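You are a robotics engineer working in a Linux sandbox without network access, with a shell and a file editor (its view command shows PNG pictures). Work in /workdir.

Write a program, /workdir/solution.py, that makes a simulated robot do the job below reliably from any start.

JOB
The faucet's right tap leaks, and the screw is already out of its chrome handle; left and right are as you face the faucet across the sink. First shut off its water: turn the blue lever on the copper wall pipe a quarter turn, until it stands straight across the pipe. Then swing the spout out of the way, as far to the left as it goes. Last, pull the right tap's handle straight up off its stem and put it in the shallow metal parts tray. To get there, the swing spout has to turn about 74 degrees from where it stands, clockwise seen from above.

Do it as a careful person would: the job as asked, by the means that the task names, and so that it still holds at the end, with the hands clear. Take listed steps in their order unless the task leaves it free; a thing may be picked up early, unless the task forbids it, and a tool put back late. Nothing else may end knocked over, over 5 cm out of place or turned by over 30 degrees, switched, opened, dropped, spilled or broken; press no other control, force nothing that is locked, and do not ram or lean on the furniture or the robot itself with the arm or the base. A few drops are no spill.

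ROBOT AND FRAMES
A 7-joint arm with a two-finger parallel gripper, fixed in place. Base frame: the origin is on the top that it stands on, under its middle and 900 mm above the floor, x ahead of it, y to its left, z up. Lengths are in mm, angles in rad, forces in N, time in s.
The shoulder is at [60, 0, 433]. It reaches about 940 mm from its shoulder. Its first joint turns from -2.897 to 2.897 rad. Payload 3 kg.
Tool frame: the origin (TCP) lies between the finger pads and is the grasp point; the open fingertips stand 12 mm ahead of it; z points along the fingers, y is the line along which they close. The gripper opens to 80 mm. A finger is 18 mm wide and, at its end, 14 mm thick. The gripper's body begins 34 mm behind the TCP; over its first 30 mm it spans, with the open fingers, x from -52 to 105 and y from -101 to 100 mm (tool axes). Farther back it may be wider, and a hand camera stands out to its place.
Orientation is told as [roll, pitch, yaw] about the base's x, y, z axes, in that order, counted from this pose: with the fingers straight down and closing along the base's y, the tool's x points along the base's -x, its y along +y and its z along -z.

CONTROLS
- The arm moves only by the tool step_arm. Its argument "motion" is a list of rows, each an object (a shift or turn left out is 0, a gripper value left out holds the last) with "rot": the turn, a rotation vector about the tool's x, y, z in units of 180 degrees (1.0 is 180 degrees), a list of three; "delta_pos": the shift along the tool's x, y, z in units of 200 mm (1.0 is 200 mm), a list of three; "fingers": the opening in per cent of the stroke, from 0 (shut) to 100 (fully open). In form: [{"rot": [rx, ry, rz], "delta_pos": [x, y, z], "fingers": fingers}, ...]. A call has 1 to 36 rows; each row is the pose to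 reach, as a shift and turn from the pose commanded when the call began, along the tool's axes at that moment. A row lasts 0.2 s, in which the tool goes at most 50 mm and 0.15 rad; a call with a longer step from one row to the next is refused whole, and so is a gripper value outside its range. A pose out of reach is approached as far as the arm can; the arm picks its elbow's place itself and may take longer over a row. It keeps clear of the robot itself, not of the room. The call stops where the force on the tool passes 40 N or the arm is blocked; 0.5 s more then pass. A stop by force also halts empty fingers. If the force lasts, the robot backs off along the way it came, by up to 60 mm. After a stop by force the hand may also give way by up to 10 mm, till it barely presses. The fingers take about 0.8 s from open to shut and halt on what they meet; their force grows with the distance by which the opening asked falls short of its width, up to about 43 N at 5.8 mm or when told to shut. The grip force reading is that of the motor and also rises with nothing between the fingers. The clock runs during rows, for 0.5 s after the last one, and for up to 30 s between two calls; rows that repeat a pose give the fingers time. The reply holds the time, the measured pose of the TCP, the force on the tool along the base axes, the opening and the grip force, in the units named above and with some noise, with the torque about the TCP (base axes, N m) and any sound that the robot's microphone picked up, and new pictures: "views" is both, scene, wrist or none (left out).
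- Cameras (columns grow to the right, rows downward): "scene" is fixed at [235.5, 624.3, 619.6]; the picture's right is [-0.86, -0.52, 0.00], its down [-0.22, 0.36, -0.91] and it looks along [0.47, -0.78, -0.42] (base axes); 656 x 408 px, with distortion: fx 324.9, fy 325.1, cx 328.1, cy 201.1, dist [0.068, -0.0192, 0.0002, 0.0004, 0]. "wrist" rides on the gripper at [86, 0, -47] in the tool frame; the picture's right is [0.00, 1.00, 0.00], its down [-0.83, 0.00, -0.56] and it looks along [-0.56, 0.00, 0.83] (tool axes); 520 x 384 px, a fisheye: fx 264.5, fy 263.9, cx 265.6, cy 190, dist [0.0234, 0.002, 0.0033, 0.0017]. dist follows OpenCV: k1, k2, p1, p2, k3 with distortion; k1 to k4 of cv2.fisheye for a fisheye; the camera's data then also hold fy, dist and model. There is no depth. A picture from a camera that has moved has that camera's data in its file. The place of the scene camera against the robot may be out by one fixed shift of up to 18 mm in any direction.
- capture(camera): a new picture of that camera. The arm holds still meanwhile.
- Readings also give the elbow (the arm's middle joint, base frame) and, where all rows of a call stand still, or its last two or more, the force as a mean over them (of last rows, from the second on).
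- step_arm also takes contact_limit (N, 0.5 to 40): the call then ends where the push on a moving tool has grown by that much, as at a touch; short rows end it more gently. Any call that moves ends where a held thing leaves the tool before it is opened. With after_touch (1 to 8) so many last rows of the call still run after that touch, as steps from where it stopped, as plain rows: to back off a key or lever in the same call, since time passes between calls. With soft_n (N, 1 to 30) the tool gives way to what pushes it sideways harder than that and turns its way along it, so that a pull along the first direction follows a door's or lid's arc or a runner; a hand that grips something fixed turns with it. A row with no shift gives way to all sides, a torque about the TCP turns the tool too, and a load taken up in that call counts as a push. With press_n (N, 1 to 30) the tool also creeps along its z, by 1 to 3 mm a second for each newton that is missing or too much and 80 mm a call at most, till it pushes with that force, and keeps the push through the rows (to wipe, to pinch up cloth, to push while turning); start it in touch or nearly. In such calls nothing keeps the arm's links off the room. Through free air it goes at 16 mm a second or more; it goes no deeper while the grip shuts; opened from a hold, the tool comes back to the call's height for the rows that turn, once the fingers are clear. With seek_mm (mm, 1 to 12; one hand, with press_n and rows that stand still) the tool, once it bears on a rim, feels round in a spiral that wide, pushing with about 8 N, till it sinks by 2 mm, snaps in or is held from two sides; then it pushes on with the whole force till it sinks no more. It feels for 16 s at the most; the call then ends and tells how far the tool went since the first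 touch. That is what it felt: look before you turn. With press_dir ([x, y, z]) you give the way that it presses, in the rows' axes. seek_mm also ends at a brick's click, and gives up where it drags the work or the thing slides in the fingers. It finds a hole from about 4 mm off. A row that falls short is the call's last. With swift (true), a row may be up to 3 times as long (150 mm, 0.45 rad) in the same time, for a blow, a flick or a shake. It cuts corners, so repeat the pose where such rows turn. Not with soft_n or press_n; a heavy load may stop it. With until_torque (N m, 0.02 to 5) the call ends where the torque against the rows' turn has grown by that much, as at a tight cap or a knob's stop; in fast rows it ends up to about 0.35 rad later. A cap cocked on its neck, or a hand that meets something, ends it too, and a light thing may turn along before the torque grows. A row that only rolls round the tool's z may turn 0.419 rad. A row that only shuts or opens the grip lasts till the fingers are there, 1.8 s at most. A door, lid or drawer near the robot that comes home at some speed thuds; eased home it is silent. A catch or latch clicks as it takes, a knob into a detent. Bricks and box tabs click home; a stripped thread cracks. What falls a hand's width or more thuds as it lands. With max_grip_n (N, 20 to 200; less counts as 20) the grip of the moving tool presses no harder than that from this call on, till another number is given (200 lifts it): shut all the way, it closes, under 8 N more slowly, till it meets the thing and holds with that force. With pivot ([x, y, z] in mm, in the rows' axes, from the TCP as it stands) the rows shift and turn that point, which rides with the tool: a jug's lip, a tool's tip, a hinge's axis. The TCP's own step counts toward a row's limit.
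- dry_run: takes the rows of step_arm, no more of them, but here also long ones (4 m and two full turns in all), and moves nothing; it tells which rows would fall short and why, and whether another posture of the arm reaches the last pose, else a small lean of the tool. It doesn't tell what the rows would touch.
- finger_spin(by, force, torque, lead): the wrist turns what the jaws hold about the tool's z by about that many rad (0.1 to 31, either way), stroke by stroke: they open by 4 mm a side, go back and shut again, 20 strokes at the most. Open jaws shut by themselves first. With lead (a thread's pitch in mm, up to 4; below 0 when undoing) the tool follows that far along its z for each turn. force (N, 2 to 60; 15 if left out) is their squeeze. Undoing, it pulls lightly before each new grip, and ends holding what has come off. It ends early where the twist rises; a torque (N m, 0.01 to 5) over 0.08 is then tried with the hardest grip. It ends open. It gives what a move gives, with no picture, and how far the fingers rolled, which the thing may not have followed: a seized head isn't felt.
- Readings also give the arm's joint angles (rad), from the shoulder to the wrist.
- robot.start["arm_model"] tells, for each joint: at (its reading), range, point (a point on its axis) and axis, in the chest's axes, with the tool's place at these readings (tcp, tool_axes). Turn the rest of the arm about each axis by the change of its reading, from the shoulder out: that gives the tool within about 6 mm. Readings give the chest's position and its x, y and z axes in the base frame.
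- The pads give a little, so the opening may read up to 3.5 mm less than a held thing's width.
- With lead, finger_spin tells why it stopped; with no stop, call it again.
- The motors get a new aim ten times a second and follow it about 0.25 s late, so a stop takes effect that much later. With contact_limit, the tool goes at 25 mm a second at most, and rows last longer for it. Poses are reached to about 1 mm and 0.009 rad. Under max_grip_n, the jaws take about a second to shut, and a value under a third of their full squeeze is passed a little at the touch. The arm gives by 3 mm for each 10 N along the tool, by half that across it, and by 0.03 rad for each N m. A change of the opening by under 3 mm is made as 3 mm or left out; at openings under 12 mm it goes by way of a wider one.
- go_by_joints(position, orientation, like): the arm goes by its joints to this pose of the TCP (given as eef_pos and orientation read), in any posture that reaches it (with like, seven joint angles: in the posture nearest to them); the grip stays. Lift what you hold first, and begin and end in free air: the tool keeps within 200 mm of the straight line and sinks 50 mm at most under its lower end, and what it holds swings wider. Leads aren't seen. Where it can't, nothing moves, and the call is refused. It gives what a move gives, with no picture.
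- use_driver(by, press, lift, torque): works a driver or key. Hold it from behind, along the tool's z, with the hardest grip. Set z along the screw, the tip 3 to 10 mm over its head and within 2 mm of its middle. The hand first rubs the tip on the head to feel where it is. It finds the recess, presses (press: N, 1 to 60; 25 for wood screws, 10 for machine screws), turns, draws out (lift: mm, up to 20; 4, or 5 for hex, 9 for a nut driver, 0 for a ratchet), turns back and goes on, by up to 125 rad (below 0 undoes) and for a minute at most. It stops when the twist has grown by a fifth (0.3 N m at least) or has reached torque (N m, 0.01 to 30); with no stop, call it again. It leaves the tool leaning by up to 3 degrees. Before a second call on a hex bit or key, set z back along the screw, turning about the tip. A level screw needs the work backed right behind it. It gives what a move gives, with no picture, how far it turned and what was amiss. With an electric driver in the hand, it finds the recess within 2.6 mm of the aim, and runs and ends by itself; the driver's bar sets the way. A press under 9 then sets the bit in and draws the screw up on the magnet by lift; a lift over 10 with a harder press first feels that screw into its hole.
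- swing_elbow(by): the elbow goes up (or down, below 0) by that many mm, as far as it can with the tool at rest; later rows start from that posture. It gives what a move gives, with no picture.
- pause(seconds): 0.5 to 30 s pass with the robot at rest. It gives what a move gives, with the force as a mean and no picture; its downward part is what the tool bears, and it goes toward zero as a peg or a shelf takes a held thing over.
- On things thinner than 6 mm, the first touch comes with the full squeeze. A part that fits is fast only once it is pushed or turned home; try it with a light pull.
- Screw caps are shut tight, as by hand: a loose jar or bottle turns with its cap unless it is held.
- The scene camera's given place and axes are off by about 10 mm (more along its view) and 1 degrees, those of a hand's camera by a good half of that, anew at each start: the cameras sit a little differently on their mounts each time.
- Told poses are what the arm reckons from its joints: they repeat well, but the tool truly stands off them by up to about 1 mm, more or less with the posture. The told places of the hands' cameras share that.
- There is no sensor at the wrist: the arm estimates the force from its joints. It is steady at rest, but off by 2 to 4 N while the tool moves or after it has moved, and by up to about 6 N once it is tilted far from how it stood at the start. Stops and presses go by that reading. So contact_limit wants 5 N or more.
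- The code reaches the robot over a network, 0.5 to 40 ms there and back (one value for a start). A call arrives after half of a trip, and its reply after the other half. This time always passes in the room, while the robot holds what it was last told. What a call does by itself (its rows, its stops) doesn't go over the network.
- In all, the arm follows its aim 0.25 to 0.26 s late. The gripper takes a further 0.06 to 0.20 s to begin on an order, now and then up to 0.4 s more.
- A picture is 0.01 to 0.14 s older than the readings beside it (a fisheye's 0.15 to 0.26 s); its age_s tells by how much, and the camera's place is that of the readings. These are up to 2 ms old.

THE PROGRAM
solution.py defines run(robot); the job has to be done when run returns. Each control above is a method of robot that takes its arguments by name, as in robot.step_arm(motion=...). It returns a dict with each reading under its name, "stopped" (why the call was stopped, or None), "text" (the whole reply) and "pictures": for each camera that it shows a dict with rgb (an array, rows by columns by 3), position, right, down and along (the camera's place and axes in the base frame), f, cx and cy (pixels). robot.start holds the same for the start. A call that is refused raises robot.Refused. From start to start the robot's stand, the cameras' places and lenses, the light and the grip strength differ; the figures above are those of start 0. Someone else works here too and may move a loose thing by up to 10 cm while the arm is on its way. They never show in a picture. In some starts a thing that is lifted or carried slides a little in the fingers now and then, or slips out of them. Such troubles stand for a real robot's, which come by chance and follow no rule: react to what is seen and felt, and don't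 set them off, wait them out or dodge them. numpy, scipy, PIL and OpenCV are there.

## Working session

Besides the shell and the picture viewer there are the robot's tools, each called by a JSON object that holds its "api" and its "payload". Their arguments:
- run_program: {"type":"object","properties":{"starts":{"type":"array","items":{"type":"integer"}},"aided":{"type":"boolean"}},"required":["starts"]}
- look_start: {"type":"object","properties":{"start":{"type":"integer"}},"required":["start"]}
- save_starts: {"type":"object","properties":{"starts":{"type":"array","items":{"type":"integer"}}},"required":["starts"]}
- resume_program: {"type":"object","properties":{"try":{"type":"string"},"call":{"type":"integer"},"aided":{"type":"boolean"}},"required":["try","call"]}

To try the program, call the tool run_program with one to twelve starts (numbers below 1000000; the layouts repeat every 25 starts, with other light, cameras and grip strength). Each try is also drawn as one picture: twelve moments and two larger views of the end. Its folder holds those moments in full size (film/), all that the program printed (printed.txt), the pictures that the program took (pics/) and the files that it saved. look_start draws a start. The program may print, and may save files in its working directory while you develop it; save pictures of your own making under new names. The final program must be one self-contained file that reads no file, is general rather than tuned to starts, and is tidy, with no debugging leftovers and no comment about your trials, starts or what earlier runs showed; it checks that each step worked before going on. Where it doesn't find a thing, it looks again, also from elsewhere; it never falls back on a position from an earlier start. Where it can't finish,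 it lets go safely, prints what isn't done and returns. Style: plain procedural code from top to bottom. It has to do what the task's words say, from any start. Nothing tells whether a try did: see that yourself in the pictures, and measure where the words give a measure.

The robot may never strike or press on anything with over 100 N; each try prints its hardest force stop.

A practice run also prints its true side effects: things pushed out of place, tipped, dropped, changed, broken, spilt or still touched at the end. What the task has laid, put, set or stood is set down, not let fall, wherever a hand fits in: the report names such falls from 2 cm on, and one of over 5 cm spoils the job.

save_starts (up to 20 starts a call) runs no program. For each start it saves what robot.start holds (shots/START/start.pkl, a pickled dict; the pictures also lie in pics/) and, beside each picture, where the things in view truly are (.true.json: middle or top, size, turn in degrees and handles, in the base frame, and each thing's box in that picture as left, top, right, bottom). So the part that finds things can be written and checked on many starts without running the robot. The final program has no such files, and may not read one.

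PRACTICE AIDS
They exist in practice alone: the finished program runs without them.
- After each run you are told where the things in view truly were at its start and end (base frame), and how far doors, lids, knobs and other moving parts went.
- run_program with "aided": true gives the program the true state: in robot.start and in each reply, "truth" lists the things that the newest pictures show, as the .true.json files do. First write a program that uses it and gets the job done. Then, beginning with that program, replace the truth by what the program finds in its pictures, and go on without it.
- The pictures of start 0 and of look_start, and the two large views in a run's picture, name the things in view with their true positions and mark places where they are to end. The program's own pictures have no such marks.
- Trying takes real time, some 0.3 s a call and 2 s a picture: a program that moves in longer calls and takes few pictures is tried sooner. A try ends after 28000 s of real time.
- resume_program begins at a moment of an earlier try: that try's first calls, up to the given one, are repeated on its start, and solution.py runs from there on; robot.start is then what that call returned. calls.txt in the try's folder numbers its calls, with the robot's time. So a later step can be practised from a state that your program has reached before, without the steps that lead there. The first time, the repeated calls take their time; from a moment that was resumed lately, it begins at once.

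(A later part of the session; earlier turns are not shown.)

{"api": "run_program", "payload": {"starts": [119,120,121,122,123,124,125,126,127,128,129,130]}}

```text
start 119: the program ran to its end; ended at 166 s after 116 calls; force stops 0; side effects: none; picture: runs/031_start119/film.png
truly, at the start (base frame, mm): cold shut-off valve middle [703.0, 251.0, 285.0], turned to 90.0 degrees (shut 0.0, open 90.0); swing spout middle [251.0, 578.0, 121.0], turned to 17.0 degrees (shut -60.0, open 60.0); spout outlet middle [212.0, 504.0, 137.0], turned to 0.0 degrees (shut 0.0, open 0.0); hot shut-off valve middle [594.0, 360.0, 230.0], turned to -0.0 degrees (shut 0.0, open 90.0)
truly, at the end (base frame, mm): cold shut-off valve middle [742.0, 212.0, 230.0], turned to -0.0 degrees (shut 0.0, open 90.0); swing spout middle [218.0, 654.0, 121.0], turned to -60.0 degrees (shut -60.0, open 60.0); cold tap middle [319.0, 601.0, 55.0], turned to -0.0 degrees (shut 0.0, open 180.0); cold tap handle middle [503.0, 220.0, 28.0], turned -45.0 degrees; parts tray middle [527.0, 209.0, 7.0], turned -45.0 degrees; new washer middle [534.0, 244.0, 6.0], turned -45.0 degrees; small o-ring middle [556.0, 217.0, 5.0], turned -45.0 degrees; worn washer middle [580.0, 191.0, 6.0], turned -45.0 degrees; hot shut-off valve middle [594.0, 360.0, 230.0], turned to -0.0 degrees (shut 0.0, open 90.0); flat screwdriver middle [311.0, 134.0, 13.0], turned -111.0 degrees; combination wrench middle [438.0, 57.0, 5.0], turned -103.0 degrees; thread tape spool middle [640.0, 124.0, 8.0], turned -45.0 degrees; cold index cap middle [693.0, 198.0, 2.0], turned -45.0 degrees; adjustable spanner middle [502.0, -21.0, 8.0], turned -111.0 degrees; cold handle screw middle [735.0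, 156.0, 6.0], turned -45.0 degrees; lid middle [718.0, 82.0, 24.0], turned -45.0 degrees
truly, parts that move: cold shut-off valve turns from 0 (shut) to 90 (open) degrees: 90 at the start, -0 to 90 on the way, -0 at the end; swing spout turns from -60 (shut) to 60 (open) degrees: 17 at the start, -60 to 17 on the way, -60 at the end; spout outlet turns from 0 (shut) to 0 (open) degrees: 0 at the start, 0 to 0 on the way, 0 at the end; hot shut-off valve turns from 0 (shut) to 90 (open) degrees: -0 at the start, -0 to -0 on the way, -0 at the end; aerators drawer slides from 0 (shut) to 115 (open) mm: 0 at the start, 0 to 0 on the way, 0 at the end; nuts drawer slides from 0 (shut) to 115 (open) mm: 0 at the start, 0 to 0 on the way, 0 at the end; caps drawer slides from 0 (shut) to 115 (open) mm: 0 at the start, 0 to 0 on the way, 0 at the end; cold tap turns from 0 (shut) to 180 (open) degrees: -0 at the start, -0 to -0 on the way, -0 at the end
Done: shut the valve
Done: swing the spout to the left
Done: put the handle in the tray

start 120: the program ran to its end; ended at 214 s after 143 calls; force stops 0; side effects: none; picture: runs/031_start120/film.png
truly, at the start (base frame, mm): cold shut-off valve middle [562.0, 392.0, 285.0], turned to 90.0 degrees (shut 0.0, open 90.0); swing spout middle [110.0, 719.0, 121.0], turned to 17.0 degrees (shut -60.0, open 60.0); spout outlet middle [71.0, 645.0, 137.0], turned to 0.0 degrees (shut 0.0, open 0.0); hot shut-off valve middle [452.0, 502.0, 230.0], turned to -0.0 degrees (shut 0.0, open 90.0)
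truly, at the end (base frame, mm): cold shut-off valve middle [600.0, 354.0, 230.0], turned to -0.0 degrees (shut 0.0, open 90.0); swing spout middle [77.0, 795.0, 121.0], turned to -60.0 degrees (shut -60.0, open 60.0); cold tap middle [177.0, 742.0, 55.0], turned to 0.0 degrees (shut 0.0, open 180.0); cold tap handle middle [359.0, 366.0, 20.0], turned 0.0 degrees; parts tray middle [385.0, 350.0, 7.0], turned -45.0 degrees; new washer middle [392.0, 386.0, 6.0], turned -45.0 degrees; small o-ring middle [415.0, 359.0, 5.0], turned -45.0 degrees; worn washer middle [438.0, 333.0, 6.0], turned -45.0 degrees; hot shut-off valve middle [452.0, 502.0, 230.0], turned to -0.0 degrees (shut 0.0, open 90.0); flat screwdriver middle [169.0, 276.0, 13.0], turned -111.0 degrees; combination wrench middle [297.0, 198.0, 5.0], turned -103.0 degrees; thread tape spool middle [498.0, 265.0, 8.0], turned -45.0 degrees; cold index cap middle [551.0, 340.0, 2.0], turned -45.0 degrees; adjustable spanner middle [361.0, 120.0, 8.0], turned -111.0 degrees; cold handle screw middle [594.0, 297.0, 6.0], turned -45.0 degrees; lid middle [576.0, 223.0, 24.0], turned -45.0 degrees
truly, parts that move: cold shut-off valve turns from 0 (shut) to 90 (open) degrees: 90 at the start, 0 to 90 on the way, -0 at the end; swing spout turns from -60 (shut) to 60 (open) degrees: 17 at the start, -60 to 17 on the way, -60 at the end; spout outlet turns from 0 (shut) to 0 (open) degrees: 0 at the start, 0 to 0 on the way, 0 at the end; hot shut-off valve turns from 0 (shut) to 90 (open) degrees: -0 at the start, -0 to -0 on the way, -0 at the end; aerators drawer slides from 0 (shut) to 115 (open) mm: 0 at the start, 0 to 0 on the way, 0 at the end; nuts drawer slides from 0 (shut) to 115 (open) mm: 0 at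 the start, 0 to 0 on the way, 0 at the end; caps drawer slides from 0 (shut) to 115 (open) mm: 0 at the start, 0 to 0 on the way, 0 at the end; cold tap turns from 0 (shut) to 180 (open) degrees: 0 at the start, 0 to 0 on the way, 0 at the end
Done: shut the valve
Done: swing the spout to the left
Done: put the handle in the tray

start 121: the program ran to its end; ended at 163 s after 114 calls; force stops 0; side effects: none; picture: runs/031_start121/film.png
truly, at the start (base frame, mm): cold shut-off valve middle [703.0, 251.0, 285.0], turned to 90.0 degrees (shut 0.0, open 90.0); swing spout middle [251.0, 578.0, 121.0], turned to 17.0 degrees (shut -60.0, open 60.0); hot shut-off valve middle [594.0, 360.0, 230.0], turned to -0.0 degrees (shut 0.0, open 90.0)
truly, at the end (base frame, mm): cold shut-off valve middle [742.0, 212.0, 230.0], turned to -0.0 degrees (shut 0.0, open 90.0); swing spout middle [218.0, 654.0, 121.0], turned to -60.0 degrees (shut -60.0, open 60.0); cold tap middle [319.0, 601.0, 55.0], turned to 0.0 degrees (shut 0.0, open 180.0); cold tap handle middle [501.0, 217.0, 28.0], turned -45.0 degrees; parts tray middle [527.0, 209.0, 7.0], turned -45.0 degrees; new washer middle [534.0, 244.0, 6.0], turned -45.0 degrees; small o-ring middle [556.0, 217.0, 5.0], turned -45.0 degrees; worn washer middle [580.0, 191.0, 6.0], turned -45.0 degrees; hot shut-off valve middle [594.0, 360.0, 230.0], turned to -0.0 degrees (shut 0.0, open 90.0); flat screwdriver middle [311.0, 134.0, 13.0], turned -111.0 degrees; combination wrench middle [438.0, 57.0, 5.0], turned -103.0 degrees; thread tape spool middle [640.0, 124.0, 8.0], turned -45.0 degrees; cold index cap middle [693.0, 198.0, 2.0], turned -45.0 degrees; adjustable spanner middle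 [502.0, -21.0, 8.0], turned -111.0 degrees; cold handle screw middle [735.0, 156.0, 6.0], turned -45.0 degrees; lid middle [718.0, 82.0, 24.0], turned -45.0 degrees
truly, parts that move: cold shut-off valve turns from 0 (shut) to 90 (open) degrees: 90 at the start, 0 to 90 on the way, -0 at the end; swing spout turns from -60 (shut) to 60 (open) degrees: 17 at the start, -60 to 17 on the way, -60 at the end; hot shut-off valve turns from 0 (shut) to 90 (open) degrees: -0 at the start, -0 to -0 on the way, -0 at the end; spout outlet turns from 0 (shut) to 0 (open) degrees: 0 at the start, 0 to 0 on the way, 0 at the end; aerators drawer slides from 0 (shut) to 115 (open) mm: 0 at the start, 0 to 0 on the way, 0 at the end; nuts drawer slides from 0 (shut) to 115 (open) mm: 0 at the start, 0 to 0 on the way, 0 at the end; caps drawer slides from 0 (shut) to 115 (open) mm: 0 at the start, 0 to 0 on the way, 0 at the end; cold tap turns from 0 (shut) to 180 (open) degrees: 0 at the start, 0 to 0 on the way, 0 at the end
Done: shut the valve
Done: swing the spout to the left
Done: put the handle in the tray

start 122: the program ran to its end; ended at 162 s after 112 calls; force stops 0; side effects: none; picture: runs/031_start122/film.png
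truly, at the start (base frame, mm): cold shut-off valve middle [703.0, 251.0, 285.0], turned to 90.0 degrees (shut 0.0, open 90.0); swing spout middle [251.0, 578.0, 121.0], turned to 17.0 degrees (shut -60.0, open 60.0); hot shut-off valve middle [594.0, 360.0, 230.0], turned to -0.0 degrees (shut 0.0, open 90.0); spout outlet middle [212.0, 504.0, 137.0], turned to 0.0 degrees (shut 0.0, open 0.0); flat screwdriver middle [311.0, 134.0, 13.0], turned -111.0 degrees
truly, at the end (base frame, mm): cold shut-off valve middle [742.0, 212.0, 230.0], turned to -0.0 degrees (shut 0.0, open 90.0); swing spout middle [218.0, 654.0, 121.0], turned to -60.0 degrees (shut -60.0, open 60.0); cold tap middle [319.0, 601.0, 55.0], turned to 0.1 degrees (shut 0.0, open 180.0); cold tap handle middle [501.0, 218.0, 28.0], turned -45.0 degrees; parts tray middle [527.0, 209.0, 7.0], turned -45.0 degrees; new washer middle [534.0, 244.0, 6.0], turned -45.0 degrees; small o-ring middle [556.0, 217.0, 5.0], turned -45.0 degrees; worn washer middle [580.0, 191.0, 6.0], turned -45.0 degrees; hot shut-off valve middle [594.0, 360.0, 230.0], turned to -0.0 degrees (shut 0.0, open 90.0); flat screwdriver middle [311.0, 134.0, 13.0], turned -111.0 degrees; combination wrench middle [438.0, 57.0, 5.0], turned -103.0 degrees; thread tape spool middle [640.0, 124.0, 8.0], turned -45.0 degrees; cold index cap middle [693.0, 198.0, 2.0], turned -45.0 degrees; adjustable spanner middle [502.0, -21.0, 8.0], turned -111.0 degrees; cold handle screw middle [735.0, 156.0, 6.0], turned -45.0 degrees; lid middle [718.0, 82.0, 24.0], turned -45.0 degrees
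truly, parts that move: cold shut-off valve turns from 0 (shut) to 90 (open) degrees: 90 at the start, -0 to 90 on the way, -0 at the end; swing spout turns from -60 (shut) to 60 (open) degrees: 17 at the start, -60 to 17 on the way, -60 at the end; hot shut-off valve turns from 0 (shut) to 90 (open) degrees: -0 at the start, -0 to -0 on the way, -0 at the end; spout outlet turns from 0 (shut) to 0 (open) degrees: 0 at the start, 0 to 0 on the way, 0 at the end; aerators drawer slides from 0 (shut) to 115 (open) mm: 0 at the start, 0 to 0 on the way, 0 at the end; nuts drawer slides from 0 (shut) to 115 (open) mm: 0 at the start, 0 to 0 on the way, 0 at the end; caps drawer slides from 0 (shut) to 115 (open) mm: 0 at the start, 0 to 0 on the way, 0 at the end; cold tap turns from 0 (shut) to 180 (open) degrees: 0.1 at the start, 0.1 to 0.1 on the way, 0.1 at the end
Done: shut the valve
Done: swing the spout to the left
Done: put the handle in the tray

start 123: the program ran to its end; ended at 160 s after 108 calls; force stops 0; side effects: none; picture: runs/031_start123/film.png
truly, at the start (base frame, mm): cold shut-off valve middle [703.0, 251.0, 285.0], turned to 90.0 degrees (shut 0.0, open 90.0); swing spout middle [252.0, 578.0, 121.0], turned to 17.0 degrees (shut -60.0, open 60.0)
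truly, at the end (base frame, mm): cold shut-off valve middle [742.0, 212.0, 230.0], turned to -0.0 degrees (shut 0.0, open 90.0); swing spout middle [218.0, 654.0, 121.0], turned to -60.0 degrees (shut -60.0, open 60.0); cold tap middle [319.0, 600.0, 55.0], turned to 0.0 degrees (shut 0.0, open 180.0); cold tap handle middle [514.0, 212.0, 28.0], turned -45.0 degrees; parts tray middle [527.0, 209.0, 7.0], turned -45.0 degrees; new washer middle [534.0, 244.0, 6.0], turned -45.0 degrees; new washer middle [509.0, 262.0, 6.0], turned -45.0 degrees; small o-ring middle [557.0, 217.0, 5.0], turned -45.0 degrees; worn washer middle [580.0, 191.0, 6.0], turned -45.0 degrees; hot shut-off valve middle [594.0, 360.0, 230.0], turned to -0.0 degrees (shut 0.0, open 90.0); thread tape spool middle [640.0, 124.0, 8.0], turned -45.0 degrees; flat screwdriver middle [311.0, 134.0, 13.0], turned -111.0 degrees; combination wrench middle [438.0, 57.0, 5.0], turned -103.0 degrees; cold index cap middle [693.0, 198.0, 2.0], turned -45.0 degrees; cold handle screw middle [735.0, 156.0, 6.0], turned -45.0 degrees; lid middle [718.0, 81.0, 24.0], turned -45.0 degrees
truly, parts that move: cold shut-off valve turns from 0 (shut) to 90 (open) degrees: 90 at the start, 0 to 90 on the way, -0 at the end; swing spout turns from -60 (shut) to 60 (open) degrees: 17 at the start, -60 to 17 on the way, -60 at the end; hot shut-off valve turns from 0 (shut) to 90 (open) degrees: -0 at the start, -0 to -0 on the way, -0 at the end; spout outlet turns from 0 (shut) to 0 (open) degrees: 0 at the start, 0 to 0 on the way, 0 at the end; aerators drawer slides from 0 (shut) to 115 (open) mm: 0 at the start, 0 to 0 on the way, 0 at the end; nuts drawer slides from 0 (shut) to 115 (open) mm: 0 at the start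, 0 to 0 on the way, 0 at the end; caps drawer slides from 0 (shut) to 115 (open) mm: 0 at the start, 0 to 0 on the way, 0 at the end; cold tap turns from 0 (shut) to 180 (open) degrees: 0 at the start, 0 to 0 on the way, 0 at the end
Done: shut the valve
Done: swing the spout to the left
Done: put the handle in the tray

start 124: the program ran to its end; ended at 160 s after 108 calls; force stops 0; side effects: none; picture: runs/031_start124/film.png
truly, at the start (base frame, mm): cold shut-off valve middle [703.0, 251.0, 285.0], turned to 90.0 degrees (shut 0.0, open 90.0); swing spout middle [252.0, 578.0, 121.0], turned to 17.0 degrees (shut -60.0, open 60.0); hot shut-off valve middle [594.0, 360.0, 230.0], turned to -0.0 degrees (shut 0.0, open 90.0)
truly, at the end (base frame, mm): cold shut-off valve middle [742.0, 212.0, 230.0], turned to -0.0 degrees (shut 0.0, open 90.0); swing spout middle [218.0, 654.0, 121.0], turned to -60.0 degrees (shut -60.0, open 60.0); cold tap middle [319.0, 600.0, 55.0], turned to -0.0 degrees (shut 0.0, open 180.0); cold tap handle middle [501.0, 221.0, 28.0], turned -45.0 degrees; parts tray middle [527.0, 209.0, 7.0], turned -45.0 degrees; new washer middle [534.0, 244.0, 6.0], turned -45.0 degrees; small o-ring middle [557.0, 217.0, 5.0], turned -45.0 degrees; worn washer middle [580.0, 191.0, 6.0], turned -45.0 degrees; hot shut-off valve middle [594.0, 360.0, 230.0], turned to -0.0 degrees (shut 0.0, open 90.0); flat screwdriver middle [311.0, 134.0, 13.0], turned -111.0 degrees; combination wrench middle [438.0, 57.0, 5.0], turned -103.0 degrees; thread tape spool middle [640.0, 124.0, 8.0], turned -45.0 degrees; cold index cap middle [693.0, 198.0, 2.0], turned -45.0 degrees; adjustable spanner middle [502.0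, -21.0, 8.0], turned -111.0 degrees; cold handle screw middle [735.0, 156.0, 6.0], turned -45.0 degrees; lid middle [718.0, 81.0, 24.0], turned -45.0 degrees
truly, parts that move: cold shut-off valve turns from 0 (shut) to 90 (open) degrees: 90 at the start, -0 to 90 on the way, -0 at the end; swing spout turns from -60 (shut) to 60 (open) degrees: 17 at the start, -60 to 17 on the way, -60 at the end; hot shut-off valve turns from 0 (shut) to 90 (open) degrees: -0 at the start, -0 to -0 on the way, -0 at the end; spout outlet turns from 0 (shut) to 0 (open) degrees: 0 at the start, 0 to 0 on the way, 0 at the end; aerators drawer slides from 0 (shut) to 115 (open) mm: 0 at the start, 0 to 0 on the way, 0 at the end; nuts drawer slides from 0 (shut) to 115 (open) mm: 0 at the start, 0 to 0 on the way, 0 at the end; caps drawer slides from 0 (shut) to 115 (open) mm: 0 at the start, 0 to 0 on the way, 0 at the end; cold tap turns from 0 (shut) to 180 (open) degrees: -0 at the start, -0 to -0 on the way, -0 at the end
Done: shut the valve
Done: swing the spout to the left
Done: put the handle in the tray

start 125: the program ran to its end; ended at 189 s after 129 calls; force stops 0; side effects: none; picture: runs/031_start125/film.png
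truly, at the start (base frame, mm): cold shut-off valve middle [286.0, -597.0, 285.0], turned to 90.0 degrees (shut 0.0, open 90.0); swing spout middle [613.0, -145.0, 121.0], turned to 17.0 degrees (shut -60.0, open 60.0); hot shut-off valve middle [395.0, -488.0, 230.0], turned to -0.0 degrees (shut 0.0, open 90.0)
truly, at the end (base frame, mm): cold shut-off valve middle [247.0, -636.0, 230.0], turned to -0.0 degrees (shut 0.0, open 90.0); swing spout middle [689.0, -112.0, 121.0], turned to -60.0 degrees (shut -60.0, open 60.0); cold tap middle [636.0, -213.0, 55.0], turned to 0.0 degrees (shut 0.0, open 180.0); cold tap handle middle [257.0, -391.0, 28.0], turned -140.0 degrees; parts tray middle [244.0, -421.0, 7.0], turned -135.0 degrees; new washer middle [279.0, -428.0, 6.0], turned -135.0 degrees; small o-ring middle [253.0, -450.0, 5.0], turned -135.0 degrees; worn washer middle [226.0, -474.0, 6.0], turned -135.0 degrees; hot shut-off valve middle [395.0, -488.0, 230.0], turned to -0.0 degrees (shut 0.0, open 90.0); flat screwdriver middle [170.0, -205.0, 13.0], turned 159.0 degrees; combination wrench middle [92.0, -332.0, 5.0], turned 167.0 degrees; thread tape spool middle [159.0, -534.0, 8.0], turned -135.0 degrees; cold index cap middle [233.0, -587.0, 2.0], turned -135.0 degrees; adjustable spanner middle [14.0, -396.0, 8.0], turned 159.0 degrees; cold handle screw middle [191.0, -629.0, 6.0], turned -135.0 degrees; lid middle [117.0, -612.0, 24.0], turned -135.0 degrees
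truly, parts that move: cold shut-off valve turns from 0 (shut) to 90 (open) degrees: 90 at the start, -0 to 90 on the way, -0 at the end; swing spout turns from -60 (shut) to 60 (open) degrees: 17 at the start, -60 to 17 on the way, -60 at the end; hot shut-off valve turns from 0 (shut) to 90 (open) degrees: -0 at the start, -0 to -0 on the way, -0 at the end; spout outlet turns from 0 (shut) to 0 (open) degrees: 0 at the start, 0 to 0 on the way, 0 at the end; aerators drawer slides from 0 (shut) to 115 (open) mm: 0 at the start, 0 to 0 on the way, 0 at the end; nuts drawer slides from 0 (shut) to 115 (open) mm: 0 at the start, 0 to 0 on the way, 0 at the end; caps drawer slides from 0 (shut) to 115 (open) mm: 0 at the start, 0 to 0 on the way, 0 at the end; cold tap turns from 0 (shut) to 180 (open) degrees: 0 at the start, 0 to 0 on the way, 0 at the end
Done: shut the valve
Done: swing the spout to the left
Done: put the handle in the tray

start 126: the program ran to its end; ended at 159 s after 106 calls; force stops 0; side effects: none; picture: runs/031_start126/film.png
truly, at the start (base frame, mm): cold shut-off valve middle [562.0, 392.0, 285.0], turned to 90.0 degrees (shut 0.0, open 90.0); swing spout middle [110.0, 719.0, 121.0], turned to 17.0 degrees (shut -60.0, open 60.0); hot shut-off valve middle [452.0, 502.0, 230.0], turned to -0.0 degrees (shut 0.0, open 90.0)
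truly, at the end (base frame, mm): cold shut-off valve middle [600.0, 354.0, 230.0], turned to -0.0 degrees (shut 0.0, open 90.0); swing spout middle [77.0, 795.0, 121.0], turned to -60.0 degrees (shut -60.0, open 60.0); cold tap middle [177.0, 742.0, 55.0], turned to 0.0 degrees (shut 0.0, open 180.0); cold tap handle middle [356.0, 361.0, 28.0], turned -45.0 degrees; parts tray middle [385.0, 350.0, 7.0], turned -45.0 degrees; new washer middle [392.0, 386.0, 6.0], turned -45.0 degrees; small o-ring middle [415.0, 359.0, 5.0], turned -45.0 degrees; worn washer middle [438.0, 333.0, 6.0], turned -45.0 degrees; hot shut-off valve middle [452.0, 502.0, 230.0], turned to -0.0 degrees (shut 0.0, open 90.0); flat screwdriver middle [169.0, 276.0, 13.0], turned -111.0 degrees; combination wrench middle [297.0, 198.0, 5.0], turned -103.0 degrees; thread tape spool middle [498.0, 265.0, 8.0], turned -45.0 degrees; cold index cap middle [551.0, 340.0, 2.0], turned -45.0 degrees; adjustable spanner middle [361.0, 120.0, 8.0], turned -111.0 degrees; cold handle screw middle [594.0, 297.0, 6.0], turned -45.0 degrees; lid middle [576.0, 223.0, 24.0], turned -45.0 degrees
truly, parts that move: cold shut-off valve turns from 0 (shut) to 90 (open) degrees: 90 at the start, -0 to 90 on the way, -0 at the end; swing spout turns from -60 (shut) to 60 (open) degrees: 17 at the start, -60 to 17 on the way, -60 at the end; hot shut-off valve turns from 0 (shut) to 90 (open) degrees: -0 at the start, -0 to -0 on the way, -0 at the end; spout outlet turns from 0 (shut) to 0 (open) degrees: 0 at the start, 0 to 0 on the way, 0 at the end; aerators drawer slides from 0 (shut) to 115 (open) mm: 0 at the start, 0 to 0 on the way, 0 at the end; nuts drawer slides from 0 (shut) to 115 (open) mm: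 0 at the start, 0 to 0 on the way, 0 at the end; caps drawer slides from 0 (shut) to 115 (open) mm: 0 at the start, 0 to 0 on the way, 0 at the end; cold tap turns from 0 (shut) to 180 (open) degrees: 0 at the start, 0 to 0 on the way, 0 at the end
Done: shut the valve
Done: swing the spout to the left
Done: put the handle in the tray

start 127: the program ran to its end; ended at 160 s after 107 calls; force stops 0; side effects: none; picture: runs/031_start127/film.png
truly, at the start (base frame, mm): cold shut-off valve middle [703.0, 251.0, 285.0], turned to 90.0 degrees (shut 0.0, open 90.0); swing spout middle [251.0, 578.0, 121.0], turned to 17.0 degrees (shut -60.0, open 60.0); hot shut-off valve middle [594.0, 360.0, 230.0], turned to -0.0 degrees (shut 0.0, open 90.0); spout outlet middle [212.0, 504.0, 137.0], turned to 0.0 degrees (shut 0.0, open 0.0)
truly, at the end (base frame, mm): cold shut-off valve middle [742.0, 212.0, 230.0], turned to -0.0 degrees (shut 0.0, open 90.0); swing spout middle [218.0, 654.0, 121.0], turned to -60.0 degrees (shut -60.0, open 60.0); cold tap middle [319.0, 601.0, 55.0], turned to 0.0 degrees (shut 0.0, open 180.0); cold tap handle middle [500.0, 220.0, 28.0], turned -46.0 degrees; parts tray middle [527.0, 209.0, 7.0], turned -45.0 degrees; new washer middle [534.0, 244.0, 6.0], turned -45.0 degrees; small o-ring middle [556.0, 217.0, 5.0], turned -45.0 degrees; worn washer middle [580.0, 191.0, 6.0], turned -45.0 degrees; hot shut-off valve middle [594.0, 360.0, 230.0], turned to -0.0 degrees (shut 0.0, open 90.0); flat screwdriver middle [311.0, 134.0, 13.0], turned -111.0 degrees; combination wrench middle [438.0, 57.0, 5.0], turned -103.0 degrees; thread tape spool middle [640.0, 124.0, 8.0], turned -45.0 degrees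; cold index cap middle [693.0, 198.0, 2.0], turned -45.0 degrees; adjustable spanner middle [502.0, -21.0, 8.0], turned -111.0 degrees; cold handle screw middle [735.0, 156.0, 6.0], turned -45.0 degrees; lid middle [718.0, 82.0, 24.0], turned -45.0 degrees
truly, parts that move: cold shut-off valve turns from 0 (shut) to 90 (open) degrees: 90 at the start, -0 to 90 on the way, -0 at the end; swing spout turns from -60 (shut) to 60 (open) degrees: 17 at the start, -60 to 17 on the way, -60 at the end; hot shut-off valve turns from 0 (shut) to 90 (open) degrees: -0 at the start, -0 to -0 on the way, -0 at the end; spout outlet turns from 0 (shut) to 0 (open) degrees: 0 at the start, 0 to 0 on the way, 0 at the end; aerators drawer slides from 0 (shut) to 115 (open) mm: 0 at the start, 0 to 0 on the way, 0 at the end; nuts drawer slides from 0 (shut) to 115 (open) mm: 0 at the start, 0 to 0 on the way, 0 at the end; caps drawer slides from 0 (shut) to 115 (open) mm: 0 at the start, 0 to 0 on the way, 0 at the end; cold tap turns from 0 (shut) to 180 (open) degrees: 0 at the start, 0 to 0 on the way, 0 at the end
Done: shut the valve
Done: swing the spout to the left
Done: put the handle in the tray

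start 128: the program ran to its end; ended at 163 s after 112 calls; force stops 0; side effects: none; picture: runs/031_start128/film.png
truly, at the start (base frame, mm): cold shut-off valve middle [286.0, -597.0, 285.0], turned to 90.0 degrees (shut 0.0, open 90.0); swing spout middle [613.0, -145.0, 121.0], turned to 17.0 degrees (shut -60.0, open 60.0); spout outlet middle [539.0, -106.0, 137.0], turned to 0.0 degrees (shut 0.0, open 0.0); cold tap handle middle [633.0, -215.0, 52.0], turned -135.0 degrees; hot index cap middle [708.0, -141.0, 76.0], turned 45.0 degrees; hot shut-off valve middle [395.0, -488.0, 230.0], turned to -0.0 degrees (shut 0.0, open 90.0); hot tap handle middle [711.0, -138.0, 52.0], turned 45.0 degrees
truly, at the end (base frame, mm): cold shut-off valve middle [247.0, -636.0, 230.0], turned to -0.0 degrees (shut 0.0, open 90.0); swing spout middle [689.0, -112.0, 121.0], turned to -60.0 degrees (shut -60.0, open 60.0); cold tap middle [636.0, -213.0, 55.0], turned to 0.0 degrees (shut 0.0, open 180.0); cold tap handle middle [256.0, -394.0, 28.0], turned -135.0 degrees; parts tray middle [244.0, -421.0, 7.0], turned -135.0 degrees; new washer middle [279.0, -428.0, 6.0], turned -135.0 degrees; small o-ring middle [253.0, -450.0, 5.0], turned -135.0 degrees; worn washer middle [226.0, -474.0, 6.0], turned -135.0 degrees; hot shut-off valve middle [395.0, -488.0, 230.0], turned to -0.0 degrees (shut 0.0, open 90.0); flat screwdriver middle [170.0, -205.0, 13.0], turned 159.0 degrees; combination wrench middle [92.0, -332.0, 5.0], turned 167.0 degrees; thread tape spool middle [159.0, -534.0, 8.0], turned -135.0 degrees; cold index cap middle [233.0, -587.0, 2.0], turned -135.0 degrees; adjustable spanner middle [14.0, -396.0, 8.0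], turned 159.0 degrees; cold handle screw middle [191.0, -629.0, 6.0], turned -135.0 degrees; lid middle [117.0, -612.0, 24.0], turned -135.0 degrees
truly, parts that move: cold shut-off valve turns from 0 (shut) to 90 (open) degrees: 90 at the start, -0 to 90 on the way, -0 at the end; swing spout turns from -60 (shut) to 60 (open) degrees: 17 at the start, -60 to 17 on the way, -60 at the end; spout outlet turns from 0 (shut) to 0 (open) degrees: 0 at the start, 0 to 0 on the way, 0 at the end; hot shut-off valve turns from 0 (shut) to 90 (open) degrees: -0 at the start, -0 to -0 on the way, -0 at the end; aerators drawer slides from 0 (shut) to 115 (open) mm: 0 at the start, 0 to 0 on the way, 0 at the end; nuts drawer slides from 0 (shut) to 115 (open) mm: 0 at the start, 0 to 0 on the way, 0 at the end; caps drawer slides from 0 (shut) to 115 (open) mm: 0 at the start, 0 to 0 on the way, 0 at the end; cold tap turns from 0 (shut) to 180 (open) degrees: 0 at the start, 0 to 0 on the way, 0 at the end
Done: shut the valve
Done: swing the spout to the left
Done: put the handle in the tray

start 129: the program ran to its end; ended at 164 s after 110 calls; force stops 0; side effects: none; picture: runs/031_start129/film.png
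truly, at the start (base frame, mm): cold shut-off valve middle [674.0, -120.0, 285.0], turned to 90.0 degrees (shut 0.0, open 90.0); swing spout middle [586.0, 431.0, 121.0], turned to 17.0 degrees (shut -60.0, open 60.0); hot shut-off valve middle [674.0, 35.0, 230.0], turned to -0.0 degrees (shut 0.0, open 90.0)
truly, at the end (base frame, mm): cold shut-off valve middle [674.0, -175.0, 230.0], turned to -0.0 degrees (shut 0.0, open 90.0); swing spout middle [617.0, 508.0, 121.0], turned to -60.0 degrees (shut -60.0, open 60.0); cold tap middle [650.0, 399.0, 55.0], turned to 0.0 degrees (shut 0.0, open 180.0); cold tap handle middle [510.0, 3.0, 28.0], turned -90.0 degrees; parts tray middle [520.0, -25.0, 7.0], turned -90.0 degrees; new washer middle [550.0, -5.0, 6.0], turned -90.0 degrees; small o-ring middle [547.0, -40.0, 5.0], turned -90.0 degrees; worn washer middle [545.0, -75.0, 6.0], turned -90.0 degrees; hot shut-off valve middle [674.0, 35.0, 230.0], turned to -0.0 degrees (shut 0.0, open 90.0); flat screwdriver middle [315.0, 75.0, 13.0], turned -156.0 degrees; combination wrench middle [350.0, -70.0, 5.0], turned -148.0 degrees; thread tape spool middle [540.0, -165.0, 8.0], turned -90.0 degrees; cold index cap middle [630.0, -150.0, 2.0], turned -90.0 degrees; adjustable spanner middle [340.0, -170.0, 8.0], turned -156.0 degrees; cold handle screw middle [630.0, -210.0, 6.0], turned -90.0 degrees; lid middle [565.0, -250.0, 24.0], turned -90.0 degrees
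truly, parts that move: cold shut-off valve turns from 0 (shut) to 90 (open) degrees: 90 at the start, 0 to 90 on the way, -0 at the end; swing spout turns from -60 (shut) to 60 (open) degrees: 17 at the start, -60 to 17 on the way, -60 at the end; hot shut-off valve turns from 0 (shut) to 90 (open) degrees: -0 at the start, -0 to -0 on the way, -0 at the end; spout outlet turns from 0 (shut) to 0 (open) degrees: 0 at the start, 0 to 0 on the way, 0 at the end; aerators drawer slides from 0 (shut) to 115 (open) mm: 0 at the start, 0 to 0 on the way, 0 at the end; nuts drawer slides from 0 (shut) to 115 (open) mm: 0 at the start, 0 to 0 on the way, 0 at the end; caps drawer slides from 0 (shut) to 115 (open) mm: 0 at the start, 0 to 0 on the way, 0 at the end; cold tap turns from 0 (shut) to 180 (open) degrees: 0 at the start, 0 to 0 on the way, 0 at the end
Done: shut the valve
Done: swing the spout to the left
Done: put the handle in the tray

start 130: the program ran to its end; ended at 161 s after 111 calls; force stops 0; side effects: none; picture: runs/031_start130/film.png
truly, at the start (base frame, mm): cold shut-off valve middle [703.0, 251.0, 285.0], turned to 90.0 degrees (shut 0.0, open 90.0); swing spout middle [251.0, 578.0, 121.0], turned to 17.0 degrees (shut -60.0, open 60.0); spout outlet middle [212.0, 504.0, 137.0], turned to 0.0 degrees (shut 0.0, open 0.0); hot shut-off valve middle [594.0, 360.0, 230.0], turned to -0.0 degrees (shut 0.0, open 90.0); flat screwdriver middle [311.0, 134.0, 13.0], turned -111.0 degrees
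truly, at the end (base frame, mm): cold shut-off valve middle [742.0, 212.0, 230.0], turned to -0.0 degrees (shut 0.0, open 90.0); swing spout middle [218.0, 654.0, 121.0], turned to -60.0 degrees (shut -60.0, open 60.0); cold tap middle [319.0, 601.0, 55.0], turned to 0.0 degrees (shut 0.0, open 180.0); cold tap handle middle [516.0, 207.0, 28.0], turned -45.0 degrees; parts tray middle [527.0, 209.0, 7.0], turned -45.0 degrees; small o-ring middle [556.0, 217.0, 5.0], turned -45.0 degrees; new washer middle [509.0, 262.0, 6.0], turned -45.0 degrees; worn washer middle [580.0, 191.0, 6.0], turned -45.0 degrees; hot shut-off valve middle [594.0, 360.0, 230.0], turned to -0.0 degrees (shut 0.0, open 90.0); thread tape spool middle [640.0, 124.0, 8.0], turned -45.0 degrees; combination wrench middle [438.0, 57.0, 5.0], turned -103.0 degrees; flat screwdriver middle [311.0, 134.0, 13.0], turned -111.0 degrees; cold index cap middle [693.0, 198.0, 2.0], turned -45.0 degrees; lid middle [718.0, 82.0, 24.0], turned -45.0 degrees; adjustable spanner middle [502.0, -21.0, 8.0], turned -111.0 degrees; cold handle screw middle [735.0, 156.0, 6.0], turned -45.0 degrees
truly, parts that move: cold shut-off valve turns from 0 (shut) to 90 (open) degrees: 90 at the start, -0 to 90 on the way, -0 at the end; swing spout turns from -60 (shut) to 60 (open) degrees: 17 at the start, -60 to 17 on the way, -60 at the end; spout outlet turns from 0 (shut) to 0 (open) degrees: 0 at the start, 0 to 0 on the way, 0 at the end; hot shut-off valve turns from 0 (shut) to 90 (open) degrees: -0 at the start, -0 to -0 on the way, -0 at the end; aerators drawer slides from 0 (shut) to 115 (open) mm: 0 at the start, 0 to 0 on the way, 0 at the end; nuts drawer slides from 0 (shut) to 115 (open) mm: 0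 at the start, 0 to 0 on the way, 0 at the end; caps drawer slides from 0 (shut) to 115 (open) mm: 0 at the start, 0 to 0 on the way, 0 at the end; cold tap turns from 0 (shut) to 180 (open) degrees: 0 at the start, 0 to 0 on the way, 0 at the end
Done: shut the valve
Done: swing the spout to the left
Done: put the handle in the tray
```

```bash
cd /workdir && md5sum solution.py && wc -l solution.py && ls runs | tail -15 && for s in 120 125; do echo "== $s"; ls runs/031_start$s; cat runs/031_start$s/printed.txt; done
```

```text
05c81c4a2a5f20cf53d361c6e26a124e  solution.py
868 solution.py
028_start107
029_start107
030_start107
031_start119
031_start120
031_start121
031_start122
031_start123
031_start124
031_start125
031_start126
031_start127
031_start128
031_start129
031_start130
== 120
calls.txt
film
film.png
pics
printed.txt
solution.py
Done: shut the valve
Done: swing the spout to the left
Done: put the handle in the tray
== 125
calls.txt
film
film.png
pics
printed.txt
solution.py
Done: shut the valve
Done: swing the spout to the left
Done: put the handle in the tray
```

```bash
cd /workdir && cat runs/031_start120/calls.txt | cut -c1-200
```

```text
1 2.7 s go_by_joints
2 2.7 s capture
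3 4.3 s go_by_joints
4 4.3 s capture
5 5.7 s go_by_joints
6 5.7 s capture
7 7.2 s go_by_joints
8 7.3 s capture
9 9.1 s go_by_joints
10 9.1 s capture
11 10.4 s go_by_joints
12 10.4 s capture
13 12.1 s go_by_joints
14 12.1 s capture
15 29.9 s step_arm
16 34.2 s go_by_joints
17 36.8 s step_arm
18 36.8 s capture
19 39.8 s step_arm
20 39.8 s capture
21 41.4 s step_arm
22 43.5 s step_arm
23 47.4 s step_arm
24 51.5 s step_arm
25 52.2 s step_arm
26 52.9 s step_arm
27 53.6 s step_arm
28 54.3 s step_arm
29 55.0 s step_arm
30 55.7 s step_arm
31 56.4 s step_arm
32 57.1 s step_arm
33 57.8 s step_arm
34 58.5 s step_arm
35 59.2 s step_arm
36 59.9 s step_arm
37 60.6 s step_arm
38 61.3 s step_arm
39 62.4 s step_arm
40 64.1 s step_arm
41 65.6 s step_arm
42 67.2 s step_arm
43 67.2 s capture
44 69.5 s step_arm
45 69.5 s capture
46 72.2 s step_arm
47 79.0 s go_by_joints
48 83.2 s step_arm
49 83.2 s capture
50 85.3 s step_arm
51 85.3 s capture
52 87.5 s step_arm
53 89.0 s step_arm
54 93.0 s step_arm
55 97.1 s step_arm
56 97.8 s step_arm
57 98.5 s step_arm
58 99.2 s step_arm
59 99.9 s step_arm
60 100.6 s step_arm
61 101.3 s step_arm
62 102.0 s step_arm
63 102.8 s step_arm
64 103.5 s step_arm
65 104.2 s step_arm
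66 104.9 s step_arm
67 105.6 s step_arm
68 106.3 s step_arm
69 107.0 s step_arm
70 108.2 s step_arm
71 109.9 s step_arm
72 111.4 s step_arm
73 112.4 s step_arm
74 112.5 s capture
75 114.4 s step_arm
76 114.4 s capture
77 118.4 s step_arm
78 118.4 s capture
79 120.8 s step_arm
80 120.8 s capture
81 123.2 s step_arm
82 123.2 s capture
83 126.5 s step_arm
84 126.5 s capture
85 129.3 s step_arm
86 129.3 s capture
87 131.3 s step_arm
88 131.3 s capture
89 131.7 s dry_run
90 132.8 s step_arm
91 133.9 s step_arm
92 133.9 s capture
93 135.1 s step_arm
94 138.1 s step_arm
95 139.7 s step_arm
96 142.5 s step_arm
97 143.2 s step_arm
98 144.3 s step_arm
99 145.6 s step_arm
100 146.9 s step_arm
101 151.3 s step_arm
102 152.4 s go_by_joints
103 157.0 s step_arm
104 157.0 s capture
105 159.7 s step_arm
106 159.7 s capture
107 161.7 s step_arm
108 161.7 s capture
109 166.5 s step_arm
110 166.5 s capture
111 168.9 s step_arm
112 168.9 s capture
113 171.2 s step_arm
114 171.3 s capture
115 175.6 s step_arm
116 175.6 s capture
117 178.3 s step_arm
118 178.3 s capture
119 180.3 s step_arm
120 180.3 s capture
121 180.8 s dry_run
122 183.2 s step_arm
123 184.3 s step_arm
124 184.3 s capture
125 185.5 s step_arm
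126 188.4 s step_arm
127 190.0 s step_arm
128 195.8 s step_arm
129 196.5 s step_arm
130 196.5 s capture
131 197.5 s step_arm
132 198.2 s step_arm
133 202.7 s step_arm
134 203.8 s step_arm
135 204.9 s step_arm
136 206.4 s step_arm
137 207.3 s step_arm
138 209.2 s step_arm
139 209.2 s capture
140 212.0 s step_arm
141 212.0 s capture
142 214.0 s step_arm
143 214.0 s capture
```

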